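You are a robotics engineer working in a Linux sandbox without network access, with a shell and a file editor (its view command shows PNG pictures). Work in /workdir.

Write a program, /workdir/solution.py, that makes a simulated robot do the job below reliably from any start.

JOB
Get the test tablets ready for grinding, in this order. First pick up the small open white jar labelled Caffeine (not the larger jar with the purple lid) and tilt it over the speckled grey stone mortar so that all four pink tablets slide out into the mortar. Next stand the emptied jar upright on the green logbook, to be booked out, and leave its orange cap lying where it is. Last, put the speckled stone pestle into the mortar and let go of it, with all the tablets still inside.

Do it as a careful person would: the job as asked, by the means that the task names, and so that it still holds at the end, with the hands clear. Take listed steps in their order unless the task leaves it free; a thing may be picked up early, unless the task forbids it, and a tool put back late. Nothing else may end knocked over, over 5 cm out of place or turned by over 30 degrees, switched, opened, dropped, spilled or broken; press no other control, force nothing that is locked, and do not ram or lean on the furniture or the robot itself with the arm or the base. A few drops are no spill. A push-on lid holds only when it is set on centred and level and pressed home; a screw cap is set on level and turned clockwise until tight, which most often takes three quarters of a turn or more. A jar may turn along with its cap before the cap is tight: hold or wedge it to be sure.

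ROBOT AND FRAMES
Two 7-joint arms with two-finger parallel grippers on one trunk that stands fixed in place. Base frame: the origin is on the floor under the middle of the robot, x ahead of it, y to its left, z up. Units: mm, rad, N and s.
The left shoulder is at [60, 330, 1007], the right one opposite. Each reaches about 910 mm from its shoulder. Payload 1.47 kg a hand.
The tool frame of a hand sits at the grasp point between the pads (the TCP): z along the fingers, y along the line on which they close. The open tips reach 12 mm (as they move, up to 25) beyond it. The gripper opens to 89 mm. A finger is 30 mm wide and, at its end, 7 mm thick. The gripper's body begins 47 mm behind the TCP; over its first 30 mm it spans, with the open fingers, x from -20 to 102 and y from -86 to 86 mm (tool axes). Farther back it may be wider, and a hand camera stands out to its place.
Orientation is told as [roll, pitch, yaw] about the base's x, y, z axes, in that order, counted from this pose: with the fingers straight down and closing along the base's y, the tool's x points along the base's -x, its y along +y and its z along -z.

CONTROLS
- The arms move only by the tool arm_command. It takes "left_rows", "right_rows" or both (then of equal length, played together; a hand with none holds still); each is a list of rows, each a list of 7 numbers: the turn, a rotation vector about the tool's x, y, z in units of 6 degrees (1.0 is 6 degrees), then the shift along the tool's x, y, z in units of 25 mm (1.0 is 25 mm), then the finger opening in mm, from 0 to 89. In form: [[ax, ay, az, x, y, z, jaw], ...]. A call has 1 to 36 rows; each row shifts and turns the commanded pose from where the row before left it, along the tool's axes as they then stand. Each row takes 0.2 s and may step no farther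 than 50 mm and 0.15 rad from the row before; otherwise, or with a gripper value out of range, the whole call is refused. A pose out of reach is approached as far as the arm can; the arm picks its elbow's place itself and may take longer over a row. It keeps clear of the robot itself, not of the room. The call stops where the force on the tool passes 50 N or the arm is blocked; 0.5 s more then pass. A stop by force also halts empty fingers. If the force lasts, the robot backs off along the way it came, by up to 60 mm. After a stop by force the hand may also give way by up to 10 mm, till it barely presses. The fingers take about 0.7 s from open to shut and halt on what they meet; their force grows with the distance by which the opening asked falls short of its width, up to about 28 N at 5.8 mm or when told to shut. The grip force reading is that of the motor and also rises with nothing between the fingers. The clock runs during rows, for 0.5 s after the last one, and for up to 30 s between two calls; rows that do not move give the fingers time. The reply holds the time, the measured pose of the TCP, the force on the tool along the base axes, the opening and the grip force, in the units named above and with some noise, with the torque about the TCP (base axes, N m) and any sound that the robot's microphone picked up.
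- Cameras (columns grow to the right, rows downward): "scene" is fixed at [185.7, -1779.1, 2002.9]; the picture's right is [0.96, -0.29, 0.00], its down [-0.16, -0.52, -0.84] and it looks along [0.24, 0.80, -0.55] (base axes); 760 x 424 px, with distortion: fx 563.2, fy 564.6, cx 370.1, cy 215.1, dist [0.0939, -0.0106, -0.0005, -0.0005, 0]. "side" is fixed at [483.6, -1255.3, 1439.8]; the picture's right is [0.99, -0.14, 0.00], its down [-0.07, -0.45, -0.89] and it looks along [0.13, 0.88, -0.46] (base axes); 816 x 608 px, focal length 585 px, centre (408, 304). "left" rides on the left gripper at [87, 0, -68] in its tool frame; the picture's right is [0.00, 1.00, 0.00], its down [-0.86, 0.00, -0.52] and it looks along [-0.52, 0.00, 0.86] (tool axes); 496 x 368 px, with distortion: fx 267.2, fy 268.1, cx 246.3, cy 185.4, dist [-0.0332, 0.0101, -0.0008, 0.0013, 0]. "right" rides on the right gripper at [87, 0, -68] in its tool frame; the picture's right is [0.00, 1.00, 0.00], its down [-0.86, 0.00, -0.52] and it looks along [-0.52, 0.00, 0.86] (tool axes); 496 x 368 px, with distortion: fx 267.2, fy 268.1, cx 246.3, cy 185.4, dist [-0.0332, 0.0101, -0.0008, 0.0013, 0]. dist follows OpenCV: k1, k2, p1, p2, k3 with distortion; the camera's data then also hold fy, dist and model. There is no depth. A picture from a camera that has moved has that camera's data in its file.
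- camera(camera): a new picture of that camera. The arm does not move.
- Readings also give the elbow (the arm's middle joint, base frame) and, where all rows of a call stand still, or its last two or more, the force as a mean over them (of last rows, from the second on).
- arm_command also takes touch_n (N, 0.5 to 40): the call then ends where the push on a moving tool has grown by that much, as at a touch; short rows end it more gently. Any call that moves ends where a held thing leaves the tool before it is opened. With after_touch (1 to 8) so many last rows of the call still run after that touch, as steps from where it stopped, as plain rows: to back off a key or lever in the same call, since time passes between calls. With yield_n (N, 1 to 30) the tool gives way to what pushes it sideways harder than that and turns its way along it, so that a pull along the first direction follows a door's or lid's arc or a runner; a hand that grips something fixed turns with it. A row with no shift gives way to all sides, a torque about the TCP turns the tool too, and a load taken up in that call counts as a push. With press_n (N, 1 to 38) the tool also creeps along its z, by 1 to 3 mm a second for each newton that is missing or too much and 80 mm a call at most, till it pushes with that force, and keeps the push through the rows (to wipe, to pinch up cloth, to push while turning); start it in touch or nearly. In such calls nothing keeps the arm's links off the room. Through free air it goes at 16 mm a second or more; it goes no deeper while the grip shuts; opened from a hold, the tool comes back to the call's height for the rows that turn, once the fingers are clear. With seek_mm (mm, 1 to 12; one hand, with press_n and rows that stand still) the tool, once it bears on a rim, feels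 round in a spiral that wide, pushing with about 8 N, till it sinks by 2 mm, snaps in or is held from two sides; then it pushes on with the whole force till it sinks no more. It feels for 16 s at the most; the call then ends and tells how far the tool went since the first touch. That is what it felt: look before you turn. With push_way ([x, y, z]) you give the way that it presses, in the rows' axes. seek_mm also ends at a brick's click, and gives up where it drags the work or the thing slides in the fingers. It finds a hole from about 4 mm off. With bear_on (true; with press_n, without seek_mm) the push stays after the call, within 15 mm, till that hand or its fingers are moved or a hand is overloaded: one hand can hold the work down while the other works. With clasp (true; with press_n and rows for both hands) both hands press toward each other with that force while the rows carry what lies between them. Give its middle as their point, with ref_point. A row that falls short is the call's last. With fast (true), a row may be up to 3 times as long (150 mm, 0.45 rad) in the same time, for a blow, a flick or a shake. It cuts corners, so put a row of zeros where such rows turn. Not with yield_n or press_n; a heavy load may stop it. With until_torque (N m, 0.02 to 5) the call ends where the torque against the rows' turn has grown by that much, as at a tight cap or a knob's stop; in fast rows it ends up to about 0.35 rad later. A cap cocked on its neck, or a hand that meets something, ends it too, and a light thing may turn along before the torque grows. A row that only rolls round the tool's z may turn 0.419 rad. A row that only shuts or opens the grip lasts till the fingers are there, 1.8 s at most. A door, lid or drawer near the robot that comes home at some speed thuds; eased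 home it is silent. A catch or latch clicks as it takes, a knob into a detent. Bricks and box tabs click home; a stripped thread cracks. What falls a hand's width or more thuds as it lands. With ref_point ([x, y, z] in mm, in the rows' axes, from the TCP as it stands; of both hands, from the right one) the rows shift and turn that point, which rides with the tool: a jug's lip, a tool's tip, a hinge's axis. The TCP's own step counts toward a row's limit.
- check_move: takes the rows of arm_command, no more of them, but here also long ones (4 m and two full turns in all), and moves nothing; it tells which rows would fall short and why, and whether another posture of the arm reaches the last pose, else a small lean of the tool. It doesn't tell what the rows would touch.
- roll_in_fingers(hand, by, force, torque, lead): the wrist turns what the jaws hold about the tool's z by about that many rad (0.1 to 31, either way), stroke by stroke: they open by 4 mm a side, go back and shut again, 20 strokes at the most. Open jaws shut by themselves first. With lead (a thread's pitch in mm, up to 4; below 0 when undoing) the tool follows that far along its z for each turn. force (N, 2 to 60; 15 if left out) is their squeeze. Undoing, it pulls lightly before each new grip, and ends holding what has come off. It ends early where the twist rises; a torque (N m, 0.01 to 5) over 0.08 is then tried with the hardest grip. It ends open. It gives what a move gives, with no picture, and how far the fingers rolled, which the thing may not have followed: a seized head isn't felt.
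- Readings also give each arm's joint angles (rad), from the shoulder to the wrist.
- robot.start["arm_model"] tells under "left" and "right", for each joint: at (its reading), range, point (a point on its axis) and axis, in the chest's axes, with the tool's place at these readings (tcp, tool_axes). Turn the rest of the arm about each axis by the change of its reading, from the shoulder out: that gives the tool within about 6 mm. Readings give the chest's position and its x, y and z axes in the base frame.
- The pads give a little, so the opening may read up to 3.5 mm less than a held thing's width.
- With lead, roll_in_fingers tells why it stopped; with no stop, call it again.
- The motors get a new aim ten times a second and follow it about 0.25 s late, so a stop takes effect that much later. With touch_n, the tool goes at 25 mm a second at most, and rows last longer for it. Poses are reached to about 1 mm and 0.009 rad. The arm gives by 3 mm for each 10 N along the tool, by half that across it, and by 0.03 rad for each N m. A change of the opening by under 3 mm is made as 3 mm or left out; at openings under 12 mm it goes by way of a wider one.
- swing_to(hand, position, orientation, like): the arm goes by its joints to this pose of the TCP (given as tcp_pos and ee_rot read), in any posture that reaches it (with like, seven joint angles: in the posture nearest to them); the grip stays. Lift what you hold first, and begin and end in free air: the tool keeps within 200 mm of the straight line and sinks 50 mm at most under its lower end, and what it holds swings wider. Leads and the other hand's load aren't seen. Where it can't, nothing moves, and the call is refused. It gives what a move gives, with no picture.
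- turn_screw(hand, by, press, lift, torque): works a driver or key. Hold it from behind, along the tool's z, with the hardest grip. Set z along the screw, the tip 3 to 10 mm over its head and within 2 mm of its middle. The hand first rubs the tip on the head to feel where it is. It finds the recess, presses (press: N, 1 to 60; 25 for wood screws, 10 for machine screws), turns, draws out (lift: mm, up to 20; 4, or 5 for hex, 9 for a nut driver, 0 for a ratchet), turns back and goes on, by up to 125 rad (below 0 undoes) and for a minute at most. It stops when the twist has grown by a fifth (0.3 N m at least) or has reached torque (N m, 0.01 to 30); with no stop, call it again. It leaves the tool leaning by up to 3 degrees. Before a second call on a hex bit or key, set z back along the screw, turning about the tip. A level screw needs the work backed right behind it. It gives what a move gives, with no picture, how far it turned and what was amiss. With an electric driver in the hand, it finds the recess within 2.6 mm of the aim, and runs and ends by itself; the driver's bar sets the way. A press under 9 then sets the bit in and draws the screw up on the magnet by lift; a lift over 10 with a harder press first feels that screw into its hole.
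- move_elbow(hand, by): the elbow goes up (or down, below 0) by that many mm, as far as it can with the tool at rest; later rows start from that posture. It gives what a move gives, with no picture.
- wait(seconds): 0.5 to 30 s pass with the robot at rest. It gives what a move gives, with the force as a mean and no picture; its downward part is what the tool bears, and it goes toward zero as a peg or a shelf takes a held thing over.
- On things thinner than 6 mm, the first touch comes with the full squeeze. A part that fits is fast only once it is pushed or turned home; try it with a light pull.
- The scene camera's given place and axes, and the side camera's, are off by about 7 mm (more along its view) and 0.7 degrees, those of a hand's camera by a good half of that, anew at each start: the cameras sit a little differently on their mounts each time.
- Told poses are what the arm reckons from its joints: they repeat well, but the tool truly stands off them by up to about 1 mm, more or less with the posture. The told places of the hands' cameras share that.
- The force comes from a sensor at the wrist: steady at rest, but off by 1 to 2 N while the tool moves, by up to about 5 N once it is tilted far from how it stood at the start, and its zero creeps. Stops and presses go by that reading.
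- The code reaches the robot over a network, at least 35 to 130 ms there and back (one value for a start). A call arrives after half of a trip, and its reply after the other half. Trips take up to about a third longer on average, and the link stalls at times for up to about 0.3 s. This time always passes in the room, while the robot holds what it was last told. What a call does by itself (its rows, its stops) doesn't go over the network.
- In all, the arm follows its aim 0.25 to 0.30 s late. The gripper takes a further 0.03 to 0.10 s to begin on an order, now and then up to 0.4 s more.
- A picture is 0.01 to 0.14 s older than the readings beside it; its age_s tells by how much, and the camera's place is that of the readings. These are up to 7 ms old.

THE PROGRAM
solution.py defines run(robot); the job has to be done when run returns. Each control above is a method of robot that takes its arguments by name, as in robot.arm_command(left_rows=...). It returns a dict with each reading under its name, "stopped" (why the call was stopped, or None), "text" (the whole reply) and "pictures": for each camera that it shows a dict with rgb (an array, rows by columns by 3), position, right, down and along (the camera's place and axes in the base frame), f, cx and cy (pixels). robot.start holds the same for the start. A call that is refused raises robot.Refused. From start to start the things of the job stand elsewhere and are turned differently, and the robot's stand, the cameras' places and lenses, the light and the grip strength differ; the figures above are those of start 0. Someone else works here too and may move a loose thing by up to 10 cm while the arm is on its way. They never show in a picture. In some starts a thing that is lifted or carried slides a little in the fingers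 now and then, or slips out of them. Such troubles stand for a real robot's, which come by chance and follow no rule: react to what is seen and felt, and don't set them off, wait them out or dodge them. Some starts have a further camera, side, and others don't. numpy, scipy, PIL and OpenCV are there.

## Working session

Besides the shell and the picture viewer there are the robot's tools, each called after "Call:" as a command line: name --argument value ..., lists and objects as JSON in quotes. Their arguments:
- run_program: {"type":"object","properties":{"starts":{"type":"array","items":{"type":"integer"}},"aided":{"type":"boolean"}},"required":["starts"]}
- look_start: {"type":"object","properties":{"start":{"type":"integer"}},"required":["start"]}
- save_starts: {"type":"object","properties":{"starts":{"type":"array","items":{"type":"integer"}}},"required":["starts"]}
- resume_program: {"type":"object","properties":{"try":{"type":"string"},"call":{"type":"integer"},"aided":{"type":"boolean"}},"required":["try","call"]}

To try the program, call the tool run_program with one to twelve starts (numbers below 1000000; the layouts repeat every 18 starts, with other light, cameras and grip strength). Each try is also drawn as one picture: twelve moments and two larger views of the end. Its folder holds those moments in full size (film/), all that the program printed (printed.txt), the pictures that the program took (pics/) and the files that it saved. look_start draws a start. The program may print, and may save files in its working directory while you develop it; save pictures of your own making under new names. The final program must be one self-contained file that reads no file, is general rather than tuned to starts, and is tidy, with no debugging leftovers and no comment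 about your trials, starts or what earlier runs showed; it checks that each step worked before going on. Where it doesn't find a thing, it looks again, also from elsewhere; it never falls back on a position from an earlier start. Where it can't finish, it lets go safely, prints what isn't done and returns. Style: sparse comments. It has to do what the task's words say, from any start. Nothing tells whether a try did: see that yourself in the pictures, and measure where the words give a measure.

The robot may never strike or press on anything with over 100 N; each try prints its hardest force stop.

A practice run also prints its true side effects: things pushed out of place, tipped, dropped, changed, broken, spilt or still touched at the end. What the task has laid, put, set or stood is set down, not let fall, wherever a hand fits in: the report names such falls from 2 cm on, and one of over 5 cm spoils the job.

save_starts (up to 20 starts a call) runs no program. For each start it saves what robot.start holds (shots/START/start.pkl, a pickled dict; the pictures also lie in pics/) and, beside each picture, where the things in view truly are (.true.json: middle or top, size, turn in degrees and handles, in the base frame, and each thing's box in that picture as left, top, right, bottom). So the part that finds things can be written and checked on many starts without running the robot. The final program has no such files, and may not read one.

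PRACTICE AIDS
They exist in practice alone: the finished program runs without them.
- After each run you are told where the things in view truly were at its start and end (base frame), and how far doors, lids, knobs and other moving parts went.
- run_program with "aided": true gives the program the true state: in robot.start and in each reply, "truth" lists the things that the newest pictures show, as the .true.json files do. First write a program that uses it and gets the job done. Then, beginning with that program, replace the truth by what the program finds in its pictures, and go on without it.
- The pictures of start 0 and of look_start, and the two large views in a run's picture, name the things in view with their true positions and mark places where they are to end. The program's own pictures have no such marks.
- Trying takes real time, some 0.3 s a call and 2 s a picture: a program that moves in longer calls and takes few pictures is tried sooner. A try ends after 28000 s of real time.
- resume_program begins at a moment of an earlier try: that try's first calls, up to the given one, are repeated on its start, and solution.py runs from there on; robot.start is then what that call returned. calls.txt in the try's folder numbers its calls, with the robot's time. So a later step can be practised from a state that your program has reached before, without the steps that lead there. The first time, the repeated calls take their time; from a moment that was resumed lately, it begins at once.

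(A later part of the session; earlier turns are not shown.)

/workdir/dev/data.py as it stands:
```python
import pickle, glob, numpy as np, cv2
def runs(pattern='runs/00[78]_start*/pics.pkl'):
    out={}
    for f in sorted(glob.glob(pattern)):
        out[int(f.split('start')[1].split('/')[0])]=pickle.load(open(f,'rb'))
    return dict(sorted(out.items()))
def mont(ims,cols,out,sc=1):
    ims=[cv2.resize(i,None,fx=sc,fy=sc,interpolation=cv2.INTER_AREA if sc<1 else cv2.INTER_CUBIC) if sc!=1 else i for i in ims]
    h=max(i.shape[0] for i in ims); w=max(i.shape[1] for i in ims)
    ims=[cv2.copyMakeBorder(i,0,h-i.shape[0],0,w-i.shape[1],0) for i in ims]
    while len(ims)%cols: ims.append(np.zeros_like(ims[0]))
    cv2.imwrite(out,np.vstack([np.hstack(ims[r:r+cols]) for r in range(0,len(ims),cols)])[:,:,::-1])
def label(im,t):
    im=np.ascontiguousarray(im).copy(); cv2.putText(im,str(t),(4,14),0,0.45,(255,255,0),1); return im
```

```bash
cd /workdir; for s in $(seq 100 111); do echo -n "$s: "; ls runs/033_start$s/pics | grep png | sed 's/.png//; s/_right/R/; s/_left/L/; s/_scene/S/; s/_side/D/' | tr '\n' ' '; echo; done; cat runs/033_start100/calls.txt | sed -n 55,125p | cut -c1-110
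```

```text
100: 000L 000R 000S 000D 003R 007L 009R 011L 014L 018R 020R 026R 029R 031R 034R 036R 040R 042R 043R 046R 056R 060R 062R 064R 067R 069R 071R 074R 076R 078R 080R 085R 092L 095L 097L 099L 101L 107L 108L 112L 116L 
101: 000L 000R 000S 000D 003R 007L 010R 012L 015L 019R 021R 028R 030R 033R 035R 037R 041R 043R 045R 048R 050R 052R 055R 057R 059R 060R 063R 073R 076R 079R 081R 083R 085R 088R 090R 092R 094R 097R 099R 101R 103R 106R 108R 113R 120L 122L 128L 130L 133L 135L 137L 141L 142L 145L 150L 
102: 000L 000R 000S 000D 003R 007L 010R 012L 014L 018R 021R 028R 030R 033R 035R 037R 041R 043R 046R 048R 050R 053R 055R 056R 059R 069R 073R 075R 077R 080R 082R 084R 086R 089R 091R 093R 098R 105L 108L 110L 115L 120L 122L 124L 126L 129L 133L 134L 137L 142L 
103: 000L 000R 000S 000D 003R 007L 009R 011L 014L 017R 020R 026R 029R 031R 034R 036R 039R 042R 044R 046R 049R 051R 053R 054R 057R 067R 071R 073R 075R 078R 080R 082R 084R 087R 089R 091R 096R 103L 106L 108L 113L 118L 120L 122L 124L 127L 131L 132L 135L 140L 
104: 000L 000R 000S 000D 003R 007L 009R 011L 014L 017R 020R 027R 029R 031R 034R 036R 040R 042R 044R 047R 048R 050R 060R 064R 066R 068R 070R 073R 075R 078R 080R 085R 092L 095L 097L 099L 101L 105L 106L 110L 115L 
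105: 000L 000R 000S 000D 003R 007L 009R 011L 014L 018R 020R 027R 029R 032R 034R 036R 040R 042R 045R 046R 048R 058R 062R 064R 066R 068R 071R 073R 075R 077R 080R 082R 084R 086R 089R 091R 093R 095R 098R 100R 102R 104R 109R 116L 118L 121L 123L 125L 129L 130L 133L 138L 
106: 000L 000R 000S 000D 003R 007L 010R 012L 014L 018R 021R 027R 030R 032R 035R 037R 044R 047L 049L 053R 055R 062R 064R 067R 069R 071R 075R 077R 079R 082R 084R 092R 094L 097L 100R 103R 109R 111R 114R 116R 118R 121R 124R 126R 127R 129R 138R 142R 144R 146R 148R 150R 152R 155R 157R 159R 161R 166R 173L 175L 177L 179L 182L 185L 186L 190L 194L 
107: 000L 000R 000S 000D 003R 007L 009R 012L 014L 018R 020R 027R 029R 032R 034R 036R 040R 042R 045R 047R 049R 052R 053R 056R 066R 070R 072R 074R 077R 079R 081R 083R 086R 088R 090R 092R 095R 097R 099R 101R 104R 106R 108R 110R 115R 122L 124L 127L 131L 136L 138L 140L 151R 154L 156L 159R 161R 168L 170L 173L 175L 177L 181L 182L 185L 190L 
108: 000L 000R 000S 000D 003R 007L 009R 011L 014L 018R 020R 027R 029R 032R 034R 036R 040R 042R 044R 047R 049R 050R 053R 062R 066R 068R 070R 073R 075R 077R 079R 082R 084R 086R 089R 096R 098L 100L 104R 106R 112R 114R 117R 119R 121R 124R 127R 129R 131R 133R 135R 138R 143R 150L 152L 154L 156L 159L 162L 163L 167L 172L 
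109: 000L 000R 000S 000D 003R 007L 010R 012L 014L 018R 021R 027R 030R 032R 035R 037R 041R 043R 044R 047R 057R 061R 063R 065R 068R 070R 072R 075R 077R 079R 082R 084R 089R 096L 099L 101L 103L 105L 109L 110L 114L 118L 
110: 000L 000R 000S 000D 003R 007L 009R 011L 014L 018R 020R 026R 029R 031R 034R 036R 040R 042R 043R 046R 056R 060R 062R 064R 067R 069R 071R 074R 076R 078R 080R 085R 092L 095L 097L 099L 101L 105L 106L 110L 114L 
111: 000L 000R 000S 000D 003R 007L 009R 011L 014L 017R 020R 027R 029R 032R 034R 036R 040R 042R 045R 047R 048R 051R 061R 065R 067R 069R 072R 074R 076R 079R 081R 083R 086R 091R 098L 101L 103L 105L 107L 113L 114L 118L 122L 
55 105.7 s arm_command
56 105.8 s camera
57 108.1 s arm_command
58 108.2 s camera
59 110.2 s arm_command
60 110.3 s camera
61 112.0 s arm_command
62 112.0 s camera
63 113.8 s arm_command
64 113.9 s camera
65 115.9 s arm_command
66 116.0 s camera
67 121.3 s arm_command
68 122.4 s arm_command
69 124.7 s arm_command
70 124.8 s camera
71 131.8 s swing_to
72 133.0 s arm_command
73 137.3 s swing_to
74 137.4 s check_move
75 138.4 s arm_command
76 138.5 s camera
77 140.1 s arm_command
78 140.2 s camera
79 144.0 s arm_command
80 144.1 s camera
81 145.6 s arm_command
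82 145.7 s camera
83 147.0 s arm_command
84 147.1 s camera
85 151.2 s check_move
86 159.1 s arm_command
87 160.9 s arm_command
88 161.0 s camera
89 161.2 s camera
90 163.9 s check_move
91 169.9 s arm_command
92 169.9 s camera
93 174.9 s arm_command
94 175.9 s arm_command
95 178.0 s arm_command
96 178.0 s camera
97 181.0 s swing_to
```

```bash
cd /workdir; grep -n "^def \|^class \|    def " solution.py | sed -n 1,140p
```

```text
37:class Setback(Exception):
41:class DeadEnd(Exception):
45:def unit(v):
49:def turn(vector):
53:def rotvec(matrix):
57:def heading(azimuth, rise=0.0):
61:def azimuth_of(vector):
65:def tool_axes(azimuth, pitch, roll=0.0):
71:def pose(position, axes=np.eye(3)):
78:def shifted(start, by):
82:def placed(frame, points):
86:def between(a, b, count):
92:def box(*values):
96:class Solid:
99:    def __init__(self, profile, origin, axis=UP):
105:    def at(self, along):
108:    def radius(self, along):
111:    def moved(self, frame):
114:    def ring(self, along, radius, count=24):
119:    def surface(self, count=12, spacing=25):
123:    def posts(self):
131:def resting(profile, middle=(0, 0), azimuth=None, floor=BENCH):
139:def finger_points(jaw):
147:def hand_points(jaw):
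157:def beside(points, posts):
161:def clearance(points, posts):
167:def shortfall(points, posts, margin):
179:def blur(image, sigma):
183:def sample(image, pixels):
189:def fill(shape, pieces):
198:def footprint(offsets):
203:def average(layer, mask):
208:def coverage(plan, mask):
212:def merged(plans):
217:class View:
220:    def __init__(self, picture, offset=0.0):
242:    def project(self, points):
246:    def rays(self, pixels):
249:    def without(self, *bodies):
256:    def in_sight(self, points):
259:    def misplacement(self, tool):
274:    def pattern(self, solid):
279:    def colour(self, first, last, least, most):
282:    def plan(self, image, height, sure=False):
286:    def material(self, profile, height):
298:    def edges(self, solid):
327:    def fit(self, solid, shifts, spins=(), about=None):
350:    def tablets(self, ring):
363:def likeness(plan, solid):
375:def candidates(views, profile, azimuths, near):
390:def find_patch(views, colour, height, outlines, near):
400:class Scene:
408:    def __init__(self, views, jar_left_at):
421:    def __contains__(self, name):
424:    def find_book(self, views, least):
433:    def find_lids(self, views):
440:    def map_clutter(self, views):
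448:    def from_clutter(self, points):
452:    def inside_book(self, points):
459:    def floor(self, point, around=0.0):
462:    def settle(self, solid, view):
464:        def grounded(thing):
476:    def unobscured(self, name, view):
480:    def search(self, name, views, jar_left_at=None):
500:    def track(self, name, view, least=None):
508:    def find_pestle_in_mortar(self, views, azimuths, least):
521:    def posts(self, *but):
525:    def free_spots(self, near, depth):
532:def way_in(grasp):
539:class Arm:
542:    def __init__(self, robot, hand):
555:    def read(self, reply):
569:    def bearing(self, point):
572:    def held(self):
575:    def along(self):
578:    def grip_pitch(self):
582:    def least_lean(self):
588:    def lowest(self):
591:    def body(self, poses, sag=0.0):
596:    def forward(self, joints):
607:    def solve(self, goals, joints, rounds):
619:    def postures(self, goals, swivel=0.0):
631:    def rate(self, paths, joints, posts, body):
651:    def choose(self, paths, costs, posts, body):
659:    def rows(self, path, stride, swivel):
669:    def reaches(self, path):
676:    def follow(self, path, stride=35.0, swivel=0.145, leeway=8.0, **feel):
689:    def swing(self, goal, like=None):
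700:    def rise(self):
708:    def set_jaw(self, opening):
712:    def release(self):
724:    def grip(self, thing, width):
733:def viewpoint(x, y, height=440):
738:def grasp_on(thing, floor, along, pitch, spin, roll):
750:def working_grips(thing, bearing):
762:def makeshift_grips(thing):
771:def lip(jar):
777:def envelope(heights):
782:class Job:
785:    def __init__(self, robot):
789:    def picture(self, arm):
792:    def look(self, arm):
804:    def measure_grip(self, arm, view):
829:    def park(self, arm):
833:    def missing(self, names):
836:    def survey(self, wanted):
856:    def line_up(self, arm, name, grips):
882:    def drift(self, arm, name, least=None):
893:    def reach_round(self, arm, name, grip):
904:    def pick_up(self, arm, name):
928:    def draw_aside(self, arm):
942:    def carry(self, arm, spot, rise, back=0.0, skews=(0,), depth=0.0):
977:    def convey(self, arm, path, leg):
990:    def let_go(self, arm, floor, leeway):
1005:    def put_aside(self, arm):
1022:    def find_again(self, arm, name):
1029:    def pouring_path(self, arm, azimuth, roll, level, tilt):
1047:    def pour(self, arm, tilt):
1068:    def inspect(self, arm):
1079:    def pour_tablets(self):
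1091:    def stand_jar(self):
1114:    def jar_on_book(self):
1118:    def recount(self):
1132:    def put_pestle(self):
1153:    def free_hands(self):
1164:def run(robot):
```

```bash
cd /workdir; sed -n 780,1200p solution.py
```

```text
class Job:
    OPENINGS = {"jar": 74.0, "pestle": 52.0}

    def __init__(self, robot):
        self.robot, self.scene, self.counted = robot, None, 0
        self.left, self.right = Arm(robot, "left"), Arm(robot, "right")

    def picture(self, arm):
        return View(self.robot.camera(camera=arm.hand)["pictures"][arm.hand], arm.pose[:3, :3] @ arm.lens_offset)

    def look(self, arm):
        """A new view past the fingers and their load; also checks how the load is held."""
        view = self.picture(arm)
        bodies = [placed(arm.pose, finger_points(arm.gap) * side) for side in (1, MIRROR)]
        if arm.load:
            self.measure_grip(arm, view)
            if arm.lowest() < self.scene.floor(arm.held().middle) + (3 if arm.load.profile is JAR else 7):
                arm.release()
                raise Setback("the load slipped down and has landed")
            bodies.append(arm.held().surface())
        return view.without(*bodies)

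    def measure_grip(self, arm, view):
        """Finds how far the load has slid and turned between the fingers."""
        x, y, z = arm.pose[:3, :3].T
        held, down, best = arm.held(), unit(y[2] * y - UP), 0.4
        if held.profile is JAR:
            shifts = [16 * x, 3 * y, 16 * z]
            guesses = [(slide * down, 0) for slide in (0, 16, 32)]
            guesses += product([slide * down + ahead * np.cross(y, down) for slide in (12, 30) for ahead in (-12, 12)],
                               rad([-36, 36]))
        elif view.pattern(held) @ arm.pattern > 0.7:
            return
        else:
            shifts = [16 * held.axis, 3 * y, 3 * z]
            guesses = [(slide * down, 0) for slide in (0, 9, 18, 27)] + [(-32 * held.axis, 0)]
        for shift, tilt in guesses:
            axes = turn(tilt * y)
            guess = held.moved(pose(held.middle + shift - axes @ held.middle, axes))
            pivot = JAR_HEIGHT if held.profile is JAR else (arm.position - guess.origin) @ guess.axis
            found, match = view.fit(guess, shifts, [rad(16) * y], pivot)
            if match > best + 0.1 * abs(tilt):
                best, arm.load = match + 0.03, found.moved(np.linalg.inv(arm.pose))
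            if best > 0.55:
                break
        arm.pattern = view.pattern(arm.held())

    def park(self, arm):
        arm.rise()
        arm.swing(viewpoint(450, 450 if arm is self.left else -450))

    def missing(self, names):
        return [name for name in names if name not in self.scene and not (name == "jar" and self.right.load)]

    def survey(self, wanted):
        """Looks over the bench, from other places too if a wanted thing does not show."""
        self.free_hands()
        for arm in (self.right, self.left):
            arm.set_jaw(89)
            if not arm.lens_offset.any():
                self.park(arm)
                arm.lens_offset = self.picture(arm).misplacement(arm.pose)
        views = []
        for x, aside in ((580, 0), (700, 100), (520, -100), (640, 0)):
            for arm, stops in ((self.right, [-300]), (self.left, [400, 170]), (self.right, [-560, -40])):
                for y in stops:
                    arm.swing(viewpoint(x, y + aside))
                    views.append(self.look(arm))
                if arm is self.left:
                    self.park(arm)
            self.scene = Scene(views, self.right.last_low)
            if not self.missing(wanted):
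                return

    def line_up(self, arm, name, grips):
        """Brings the open hand above a thing; gives the best of the grips that it can reach, if any."""
        thing, hand, posts = self.scene.things[name], hand_points(arm.jaw), self.scene.posts(name)
        floor, options = self.scene.floor(thing.middle, 55), []
        for cost, grip in grips:
            high, above, near, grasp = way_in(grasp_on(thing, floor, *grip))
            path = np.array([high, above, *between(above, near, 3), *between(near, grasp, 4),
                             *between(grasp, shifted(grasp, 100 * UP), 3)])
            points = placed(path[4:], hand)
            room = clearance(points, posts).min()
            cost += 0.15 * max(20 - self.scene.from_clutter(points[points[..., 2] < BENCH + 90]).min(), 0)
            if room > 3 and points[..., 2].min() > BENCH:
                options.append((cost + 0.03 * max(22 - room, 0) ** 2, cost, grip, path))
        if not options:
            return None
        options = sorted(options, key=lambda option: option[0])[:120]
        _, costs, grips, paths = zip(*options * 3)
        paths, swivels = np.array(paths), np.repeat([0, -0.9, 0.9], len(options))
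        postures = arm.postures(paths[:, 0], swivels)
        costs = costs + np.abs(swivels) + arm.rate(paths, postures, posts, hand)
        for index in np.argsort(costs)[:8]:
            if np.isfinite(costs[index]) and arm.swing(paths[index, 0], postures[index]) and arm.reaches(paths[index]):
                arm.follow(paths[index, 1:2])
                return grips[index]
        return None

    def drift(self, arm, name, least=None):
        """Looks at a thing again; tells how far it is from where it was, mostly across its axis."""
        before, view = self.scene.things[name], self.look(arm)
        if not self.scene.track(name, view, least):
            if least or self.scene.search(name, [view], before.middle):
                return np.inf
            raise Setback(f"the {name} is not where it had been seen")
        after = self.scene.things[name]
        moves = np.array([after.at(along) - before.at(along) for along in before.ends])
        return np.linalg.norm(moves - 0.7 * np.outer(moves @ before.axis, before.axis), axis=1).max()

    def reach_round(self, arm, name, grip):
        """Puts the open fingers round a thing and gives its pose, unless it was moved in the meantime."""
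        if self.drift(arm, name) > 18:
            return None
        thing = self.scene.things[name]
        near, grasp = way_in(grasp_on(thing, self.scene.floor(thing.middle, 55), *grip))[2:]
        arm.follow([near])
        if self.drift(arm, name, 0.35) > 7 or arm.follow([grasp], touch_n=6) or self.drift(arm, name, 0.3) > 9:
            return None
        return thing

    def pick_up(self, arm, name):
        self.park(self.left if arm is self.right else self.right)
        arm.set_jaw(self.OPENINGS[name])
        for _ in range(5):
            thing = self.scene.things[name]
            working = self.line_up(arm, name, working_grips(thing, arm.bearing(thing.origin)))
            grip = working or self.line_up(arm, name, makeshift_grips(thing))
            if not grip:
                raise Setback(f"the {arm.hand} hand cannot get at the {name}")
            thing = self.reach_round(arm, name, grip)
            if thing:
                break
            arm.rise()
        else:
            raise Setback(f"the {name} does not stay in its place")
        arm.grip(thing, 2 * thing.radius(grip[0]))
        del self.scene.things[name]
        if not working:
            self.draw_aside(arm)
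            raise Setback(f"the {name} had to be drawn clear first")
        arm.pattern = self.picture(arm).pattern(arm.held())
        arm.follow([shifted(arm.pose, 16 * UP)], stride=8)
        self.look(arm)

    def draw_aside(self, arm):
        """Draws the load over the bench to a free place within easy reach, and leaves it there."""
        scene, middle = self.scene, arm.held().middle
        spots, costs = scene.free_spots(middle, 180)
        moves = (spots - middle) * [1, 1, 0]
        paths = shifted(shifted(arm.pose, 4 * UP), np.linspace(0, moves, 13, axis=1))
        load = placed(paths, arm.load.surface())
        room = np.min([clearance(load, scene.posts()), scene.from_clutter(load), -scene.inside_book(load)], (0, -1))
        costs = costs + 10 * np.maximum(15 - room, 0).sum(1) + 10 * np.maximum(60 - np.linalg.norm(moves, axis=1), 0)
        arm.follow(arm.choose(paths, costs / 50, scene.posts(), hand_points(arm.gap)), stride=15)
        arm.follow([shifted(arm.pose, -3 * UP)])
        arm.release()
        arm.rise()

    def carry(self, arm, spot, rise, back=0.0, skews=(0,), depth=0.0):
        """Carries the load low over the bench and away from its edge, till its axis has the given rise and the spot
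        lies by back ahead of its origin, at one of the skews. From there the hand has to be able to sink by depth.
        Gives the views taken on the way."""
        held, posts = arm.held(), self.scene.posts()
        steps = np.linspace(0, 1, 21)[:, None]
        aim = heading(azimuth_of(np.cross(UP, arm.pose[:3, 1])), rise)
        tilt = unit(np.cross(held.axis, aim)) * np.arccos(min(held.axis @ aim, 1))
        tilted = turn((np.minimum(2 * steps, 1) if held.profile is JAR else steps ** 2) * tilt) @ arm.pose[:3, :3]
        aside = unit(np.cross(spot - held.origin, UP))
        paths, costs = [], []
        for yaw, bow, skew in product(rad(np.arange(-270, 271, 15)), (0, -50, 50, -110, 110), skews):
            axes = turn(steps * yaw * UP) @ tilted
            facing = azimuth_of(axes[-1, :, 2])
            askew = np.arccos(np.cos(facing - arm.bearing(spot))) * (held.profile is JAR)
            if askew > rad(100):
                continue
            goal = spot - back * heading(facing + skew)
            track = held.origin + steps * (goal - held.origin) + bow * np.sin(np.pi * steps) * aside
            track[:-1, 2] = 0
            path = pose(track - axes @ arm.load.origin, axes)
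            points = arm.body(path, SAG)
            lowest = max(self.scene.floor(point, 70) for point in track[::4]) + 10 - SAG * (held.profile is JAR)
            lift = np.maximum(shortfall(points, posts, 12), lowest - points[..., 2].min(1)) + track[:, 2]
            track[:, 2], path[-1, 2, 3] = envelope(np.maximum(lift, track[:, 2])), path[-1, 2, 3] - track[-1, 2]
            path[:, 2, 3] += track[:, 2]
            end = shifted(path[-1], (spot[2] - track[-1, 2]) * UP)
            paths.append([*path, end, shifted(end, -depth * UP)])
            brink = np.maximum(self.scene.edge + 90 - track[:, 0], 0)
            costs.append(askew + abs(bow) / 150 + (track[:, 2].mean() - BENCH) / 15 + (brink.mean() + brink.max()) / 40
                         + 0.1 * max(45 - self.scene.from_clutter(track).min(), 0))
        into = ["mortar"] * (held.profile is PESTLE and depth > 50)
        path = arm.choose(paths, np.array(costs), self.scene.posts(*into), hand_points(arm.gap))[:-1]
        return self.convey(arm, path, 45 if held.profile is JAR else np.inf)

    def convey(self, arm, path, leg):
        """Follows a path; near the bench, where a slipping load would drag, the grip is checked after each leg."""
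        load, views, stops = arm.load, [], []
        for index, stop in enumerate(path):
            sunk = load.moved(stop).middle[2] - arm.load.moved(stop).middle[2]
            stops.append(shifted(stop, max(sunk, 0) * UP))
            ahead = path[min(index + 1, len(path) - 1)]
            low = load.moved(stop).surface()[:, 2].min() < BOOK_TOP + 50
            if stop is ahead or low and np.linalg.norm(ahead[:2, 3] - arm.position[:2]) > leg:
                arm.follow(stops, stride=30)
                views, stops = views + [self.look(arm)], []
        return views

    def let_go(self, arm, floor, leeway):
        """Lowers the load till it rests on something at about the floor's height, and takes the hand away."""
        for force in (3, 5, 7):
            if arm.follow([shifted(arm.pose, (floor - 25 - arm.lowest()) * UP)], stride=5, touch_n=force):
                if arm.lowest() > floor + leeway:
                    self.measure_grip(arm, self.picture(arm))
                if arm.lowest() < floor + leeway:
                    held = arm.release()
                    arm.set_down = True
                    arm.rise()
                    return held
            elif arm.lowest() < floor - 20:
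                break
        raise Setback("the load did not come to rest where it should")

    def put_aside(self, arm):
        """Sets the load down on a free part of the bench."""
        held = arm.held()
        # A jar that cannot be stood up from this grip is laid down nearer, to be taken anew.
        awkward = held.profile is JAR and arm.least_lean() > rad(27)
        spots, costs = self.scene.free_spots(held.middle, 120 if awkward else 220)
        spot = spots[np.argmin(costs)]
        rise = PESTLE_DROOP if held.profile is PESTLE else 0 if awkward else np.pi / 2 - arm.least_lean()
        try:
            self.carry(arm, spot + (15 + 35 * np.cos(rise)) * UP, rise, depth=15)
        except Setback:
            if not arm.load:
                raise
            over = shifted(arm.pose, max(BENCH + MORTAR_HEIGHT + 30 - arm.body(arm.pose)[:, 2].min(), 0) * UP)
            arm.follow([over, shifted(over, (spot - arm.held().middle) * [1, 1, 0])])
        self.let_go(arm, self.scene.floor(spot), 25)

    def find_again(self, arm, name):
        """Makes sure that a thing is in view and at rest."""
        for _ in range(3):
            if self.drift(arm, name) < 12:
                return
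        raise Setback(f"the {name} does not stay in its place")

    def pouring_path(self, arm, azimuth, roll, level, tilt):
        """Rolls the jar over with its lip above the mortar's middle, then levels the hand till the jar has the tilt."""
        mortar, first = self.scene.things["mortar"], arm.pitch
        pitches = np.arange(level, rad(-25), rad(-1))
        tilts = np.arccos([(tool_axes(azimuth, pitch, roll) @ arm.load.axis)[2] for pitch in pitches])
        last = pitches[np.argmin(np.abs(tilts - tilt))]
        axes = [tool_axes(azimuth, first + t * (level - first), t * roll) for t in np.linspace(0, 1, 25)]
        axes += [tool_axes(azimuth, pitch, roll) for pitch in np.linspace(level, last, 9)[1:]]
        jars = [arm.load.moved(pose(np.zeros(3), turned)) for turned in axes]
        tilts = np.arccos([jar.axis[2] for jar in jars])
        # Late in the pour the camera has to pass outside the rim.
        back = np.interp(tilts, rad([128, 152]), [4, 14])[:, None] * heading(azimuth)
        path = pose(mortar.at(MORTAR_HEIGHT) - back - [lip(jar) for jar in jars], axes)
        points = arm.body(path, np.interp(tilts, rad([80, 112]), [SAG, 0]))
        lift = envelope(np.maximum(shortfall(points, np.array(mortar.posts()), 11), 10))
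        cost = lift[tilts > min(rad(100), tilts.max() - 0.01)].mean() / 4 + 40 * abs(tilts[-1] - tilt)
        return between(arm.pose, shifted(path[0], lift[0] * UP), 4) + list(shifted(path, lift[:, None] * UP))[1:], cost

    def pour(self, arm, tilt):
        for _ in range(3):
            self.carry(arm, self.scene.things["mortar"].at(MORTAR_HEIGHT + 32), np.pi / 2, back=105)
            self.find_again(arm, "mortar")
            mortar, mouth = self.scene.things["mortar"], arm.load.at(JAR_HEIGHT)
            if np.linalg.norm((arm.held().origin + 105 * heading(arm.facing) - mortar.origin)[:2]) > 25:
                continue
            options = product(arm.bearing(mortar.origin) + rad([-30, -15, 0, 15, 30, 45]),
                              rad([-178, -168, -155, 155, 168, 178]), rad([60, 45, 30]))
            paths, costs = zip(*(self.pouring_path(arm, *option, tilt) for option in options))
            path = arm.choose(paths, np.array(costs), self.scene.posts(), arm.body(np.eye(4)))
            if self.drift(arm, "mortar") < 5 and np.linalg.norm(arm.load.at(JAR_HEIGHT) - mouth) < 5:
                break
        else:
            raise Setback("the mortar does not stay in its place")
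        sliding = np.argmax([arm.load.moved(stop).axis[2] < -0.1 for stop in path])
        arm.follow(path[:sliding])
        arm.follow(path[sliding:], swivel=0.06)
        arm.read(self.robot.wait(seconds=0.8))
        arm.follow(path[:2:-1])

    def inspect(self, arm):
        """Looks into the jar and the mortar; tells how many tablets show in each."""
        mortar = self.scene.things["mortar"]
        axes = tool_axes(arm.facing, arm.pitch + rad(32))
        lookout = pose(mortar.at(MORTAR_HEIGHT) - 72 * heading(arm.facing) - axes @ LENS * [1, 1, 0], axes)
        arm.follow([shifted(lookout, (BENCH + MORTAR_HEIGHT + 6 - arm.body(lookout, SAG)[:, 2].min()) * UP)])
        view = self.look(arm)
        in_mortar = view.tablets(mortar.ring(MORTAR_HEIGHT, MORTAR_BORE + 8))
        view.hidden[:] = False
        return view.tablets(arm.held().ring(JAR_HEIGHT, JAR_BORE + 1)), in_mortar

    def pour_tablets(self):
        arm = self.right
        self.pick_up(arm, "jar")
        for tilt in rad([152, 160, 165]):
            if not (15 < arm.along() < 54 and rad(8) < arm.grip_pitch() < rad(43)):
                raise Setback("the jar is held too badly to pour from")
            self.pour(arm, tilt)
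            in_jar, self.counted = self.inspect(arm)
            if not in_jar:
                return
        raise Setback("tablets stay in the jar")

    def stand_jar(self):
        arm, scene = self.right, self.scene
        if not arm.load:
            if arm.set_down and self.jar_on_book():
                return
            self.pick_up(arm, "jar")
        views = []
        for _ in range(4):
            lean = arm.least_lean()
            if lean > rad(15):
                raise Setback("the jar is held too badly to stand it on the logbook")
            views += self.carry(arm, scene.book.mean(0) + (12 + 25 * lean) * UP, np.pi / 2 - lean, depth=12)
            if not scene.find_book(views[-4:], 0.1):
                raise Setback("the logbook is not where it had been seen")
            if scene.inside_book(arm.held().origin) > 45 and arm.held().axis[2] > np.cos(lean + rad(8)):
                break
        else:
            raise Setback("the jar does not come level above the logbook")
        scene.things["jar"] = resting(JAR, self.let_go(arm, BOOK_TOP, 8).origin, floor=BOOK_TOP)
        view = self.look(arm)
        if not (scene.track("jar", view) and scene.find_book([view], 0.4) and self.jar_on_book()):
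            raise Setback("the jar does not stand on the logbook")

    def jar_on_book(self):
        jar = self.scene.things["jar"]
        return jar.upright and self.scene.inside_book(jar.origin) > 35

    def recount(self):
        """Tablets may cover each other; if too few showed, looks into the mortar and at the bench from all round."""
        if self.counted >= TABLETS:
            return
        mortar, views = self.scene.things["mortar"], []
        arm, other = (self.left, self.right) if mortar.origin[1] > 0 else (self.right, self.left)
        self.park(other)
        for ahead, aside in ((-70, -130), (120, -90), (120, 90), (-70, 130)):
            arm.swing(viewpoint(*mortar.origin[:2] + (ahead, aside), 380))
            views.append(self.look(arm))
            self.counted = max(self.counted, views[-1].tablets(mortar.ring(MORTAR_HEIGHT, MORTAR_BORE)))
        if self.counted < TABLETS - 1 or self.scene.search("tablet", views):
            raise DeadEnd("tablets have missed the mortar")

    def put_pestle(self):
        arm, scene = self.left, self.scene
        if scene.things["pestle"].axis[2] > 0.5:
            return
        self.pick_up(arm, "pestle")
        rise = min(rad(62), rad(66) + arm.grip_pitch())
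        # From straight above, the pestle would hide the mortar.
        self.carry(arm, scene.things["mortar"].at(MORTAR_HEIGHT + 40), rise, back=160, skews=rad([-38, 38]))
        self.find_again(arm, "mortar")
        spot = scene.things["mortar"].at(MORTAR_HEIGHT + 50)
        for _ in range(4):
            self.carry(arm, spot, rise, back=9, depth=95)
            aside = arm.held().origin + 9 * heading(arm.facing) - spot
            if np.linalg.norm(aside[:2]) < 9 and abs(np.arcsin(arm.held().axis[2]) - rise) < rad(9):
                break
        else:
            raise Setback("the pestle does not come above the mortar's middle")
        self.let_go(arm, BENCH + MORTAR_FLOOR, 28)
        if not scene.find_pestle_in_mortar([self.look(arm)], [arm.facing], 0.42):
            raise Setback("the pestle does not show in the mortar")

    def free_hands(self):
        for arm in (self.left, self.right):
            try:
                if arm.load:
                    self.put_aside(arm)
            except (Setback, self.robot.Refused):
                if arm.load:
                    self.let_go(arm, BENCH, np.inf)
            arm.rise()


def run(robot):
    job = Job(robot)
    steps = [(job.pour_tablets, ("jar", "mortar"), "pouring the tablets into the mortar"),
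             (job.stand_jar, ("jar", "logbook"), "standing the jar on the logbook"),
             (job.recount, ("mortar",), "having all the tablets in the mortar"),
             (job.put_pestle, ("pestle", "mortar"), "putting the pestle into the mortar")]
    surveyed, setbacks = False, 0
    while steps and setbacks < 14:
        step, needed, _ = steps[0]
        try:
            if not surveyed or job.missing(needed):
                job.survey([name for _, names, _ in steps for name in names])
                surveyed = True
            if job.missing(needed):
                raise DeadEnd(f"the {job.missing(needed)[0]} is nowhere to be seen")
            step()
            steps.pop(0)
        except (Setback, robot.Refused) as setback:
            print(f"Setback: {setback}.")
            surveyed, setbacks = False, setbacks + 1
        except DeadEnd as reason:
            print(f"Stopping: {reason}.")
            break
    for finish in (job.free_hands, lambda: job.park(job.right), lambda: job.park(job.left)):
        try:
            finish()
        except (Setback, robot.Refused) as setback:
            print(f"Setback: {setback}.")
    if steps:
        print("Not done: " + "; ".join(undone for *_, undone in steps) + ".")
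    elif job.counted < TABLETS:
        print(f"Done, but only {job.counted} tablets could be told apart in the mortar; none shows elsewhere.")
    else:
        print("Done.")
```

```bash
cd /workdir; cat > dev/lastpics.py <<'E'
import sys, glob, cv2, numpy as np
sys.path.insert(0,'dev')
from data import mont,label
run=sys.argv[1]; ims=[]
for s in sys.argv[2:]:
    fs=sorted(glob.glob(f'runs/{run}_start{s}/pics/*.png'))
    f=[x for x in fs if 'left' in x or 'right' in x][-1]
    ims.append(label(cv2.imread(f)[:,:,::-1],f"{s} {f.split('/')[-1]}"))
mont(ims,4,'v/a.png')
E
python dev/lastpics.py 033 $(seq 100 111)
```

```text
(no output)
```

View /workdir/v/a.png

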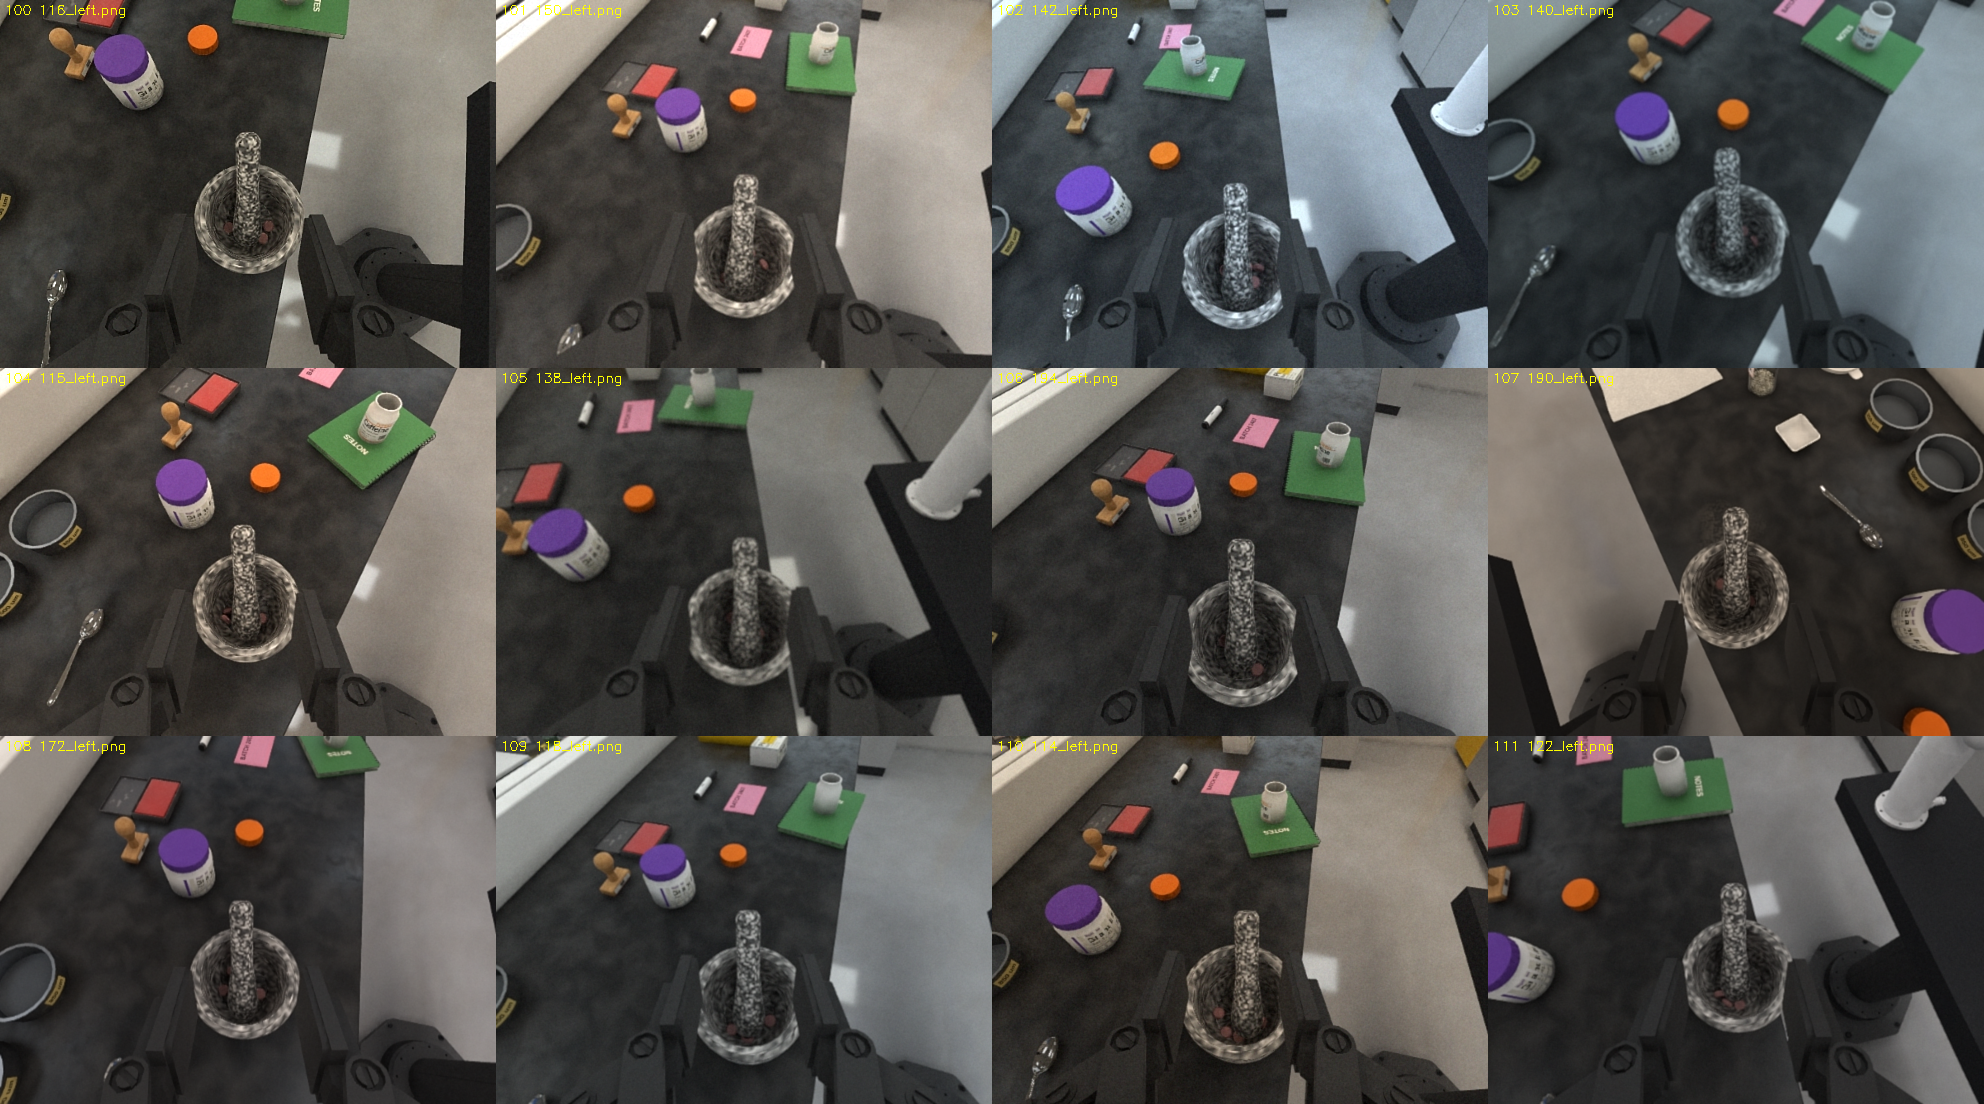

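```bash
cd /workdir; cat > dev/inspics.py <<'E'
import sys, glob, cv2, numpy as np, json
sys.path.insert(0,'dev')
from data import mont,label
run=sys.argv[1]; ims=[]
for s in sys.argv[2:]:
    calls=[l.split() for l in open(f'runs/{run}_start{s}/calls.txt') if l.strip() and l.split()[0].isdigit()]
    w=[i for i,c in enumerate(calls) if c[3]=='wait'][-1]
    n=sum(1 for c in calls[:w] if c[3]=='camera')
    fs=sorted(f for f in glob.glob(f'runs/{run}_start{s}/pics/*.png') if '/000_' not in f)
    f=fs[n]
    im=cv2.imread(f)[:,:,::-1]
    im=(255*(im/255.)**0.7).astype(np.uint8)
    im=cv2.resize(im[0:300,120:380],None,fx=1.8,fy=1.8,interpolation=cv2.INTER_CUBIC)
    ims.append(label(im,f"{s} {f.split('/')[-1]}"))
mont(ims,4,'v/a.png')
E
python dev/inspics.py 033 $(seq 100 111)
```

```text
(no output)
```

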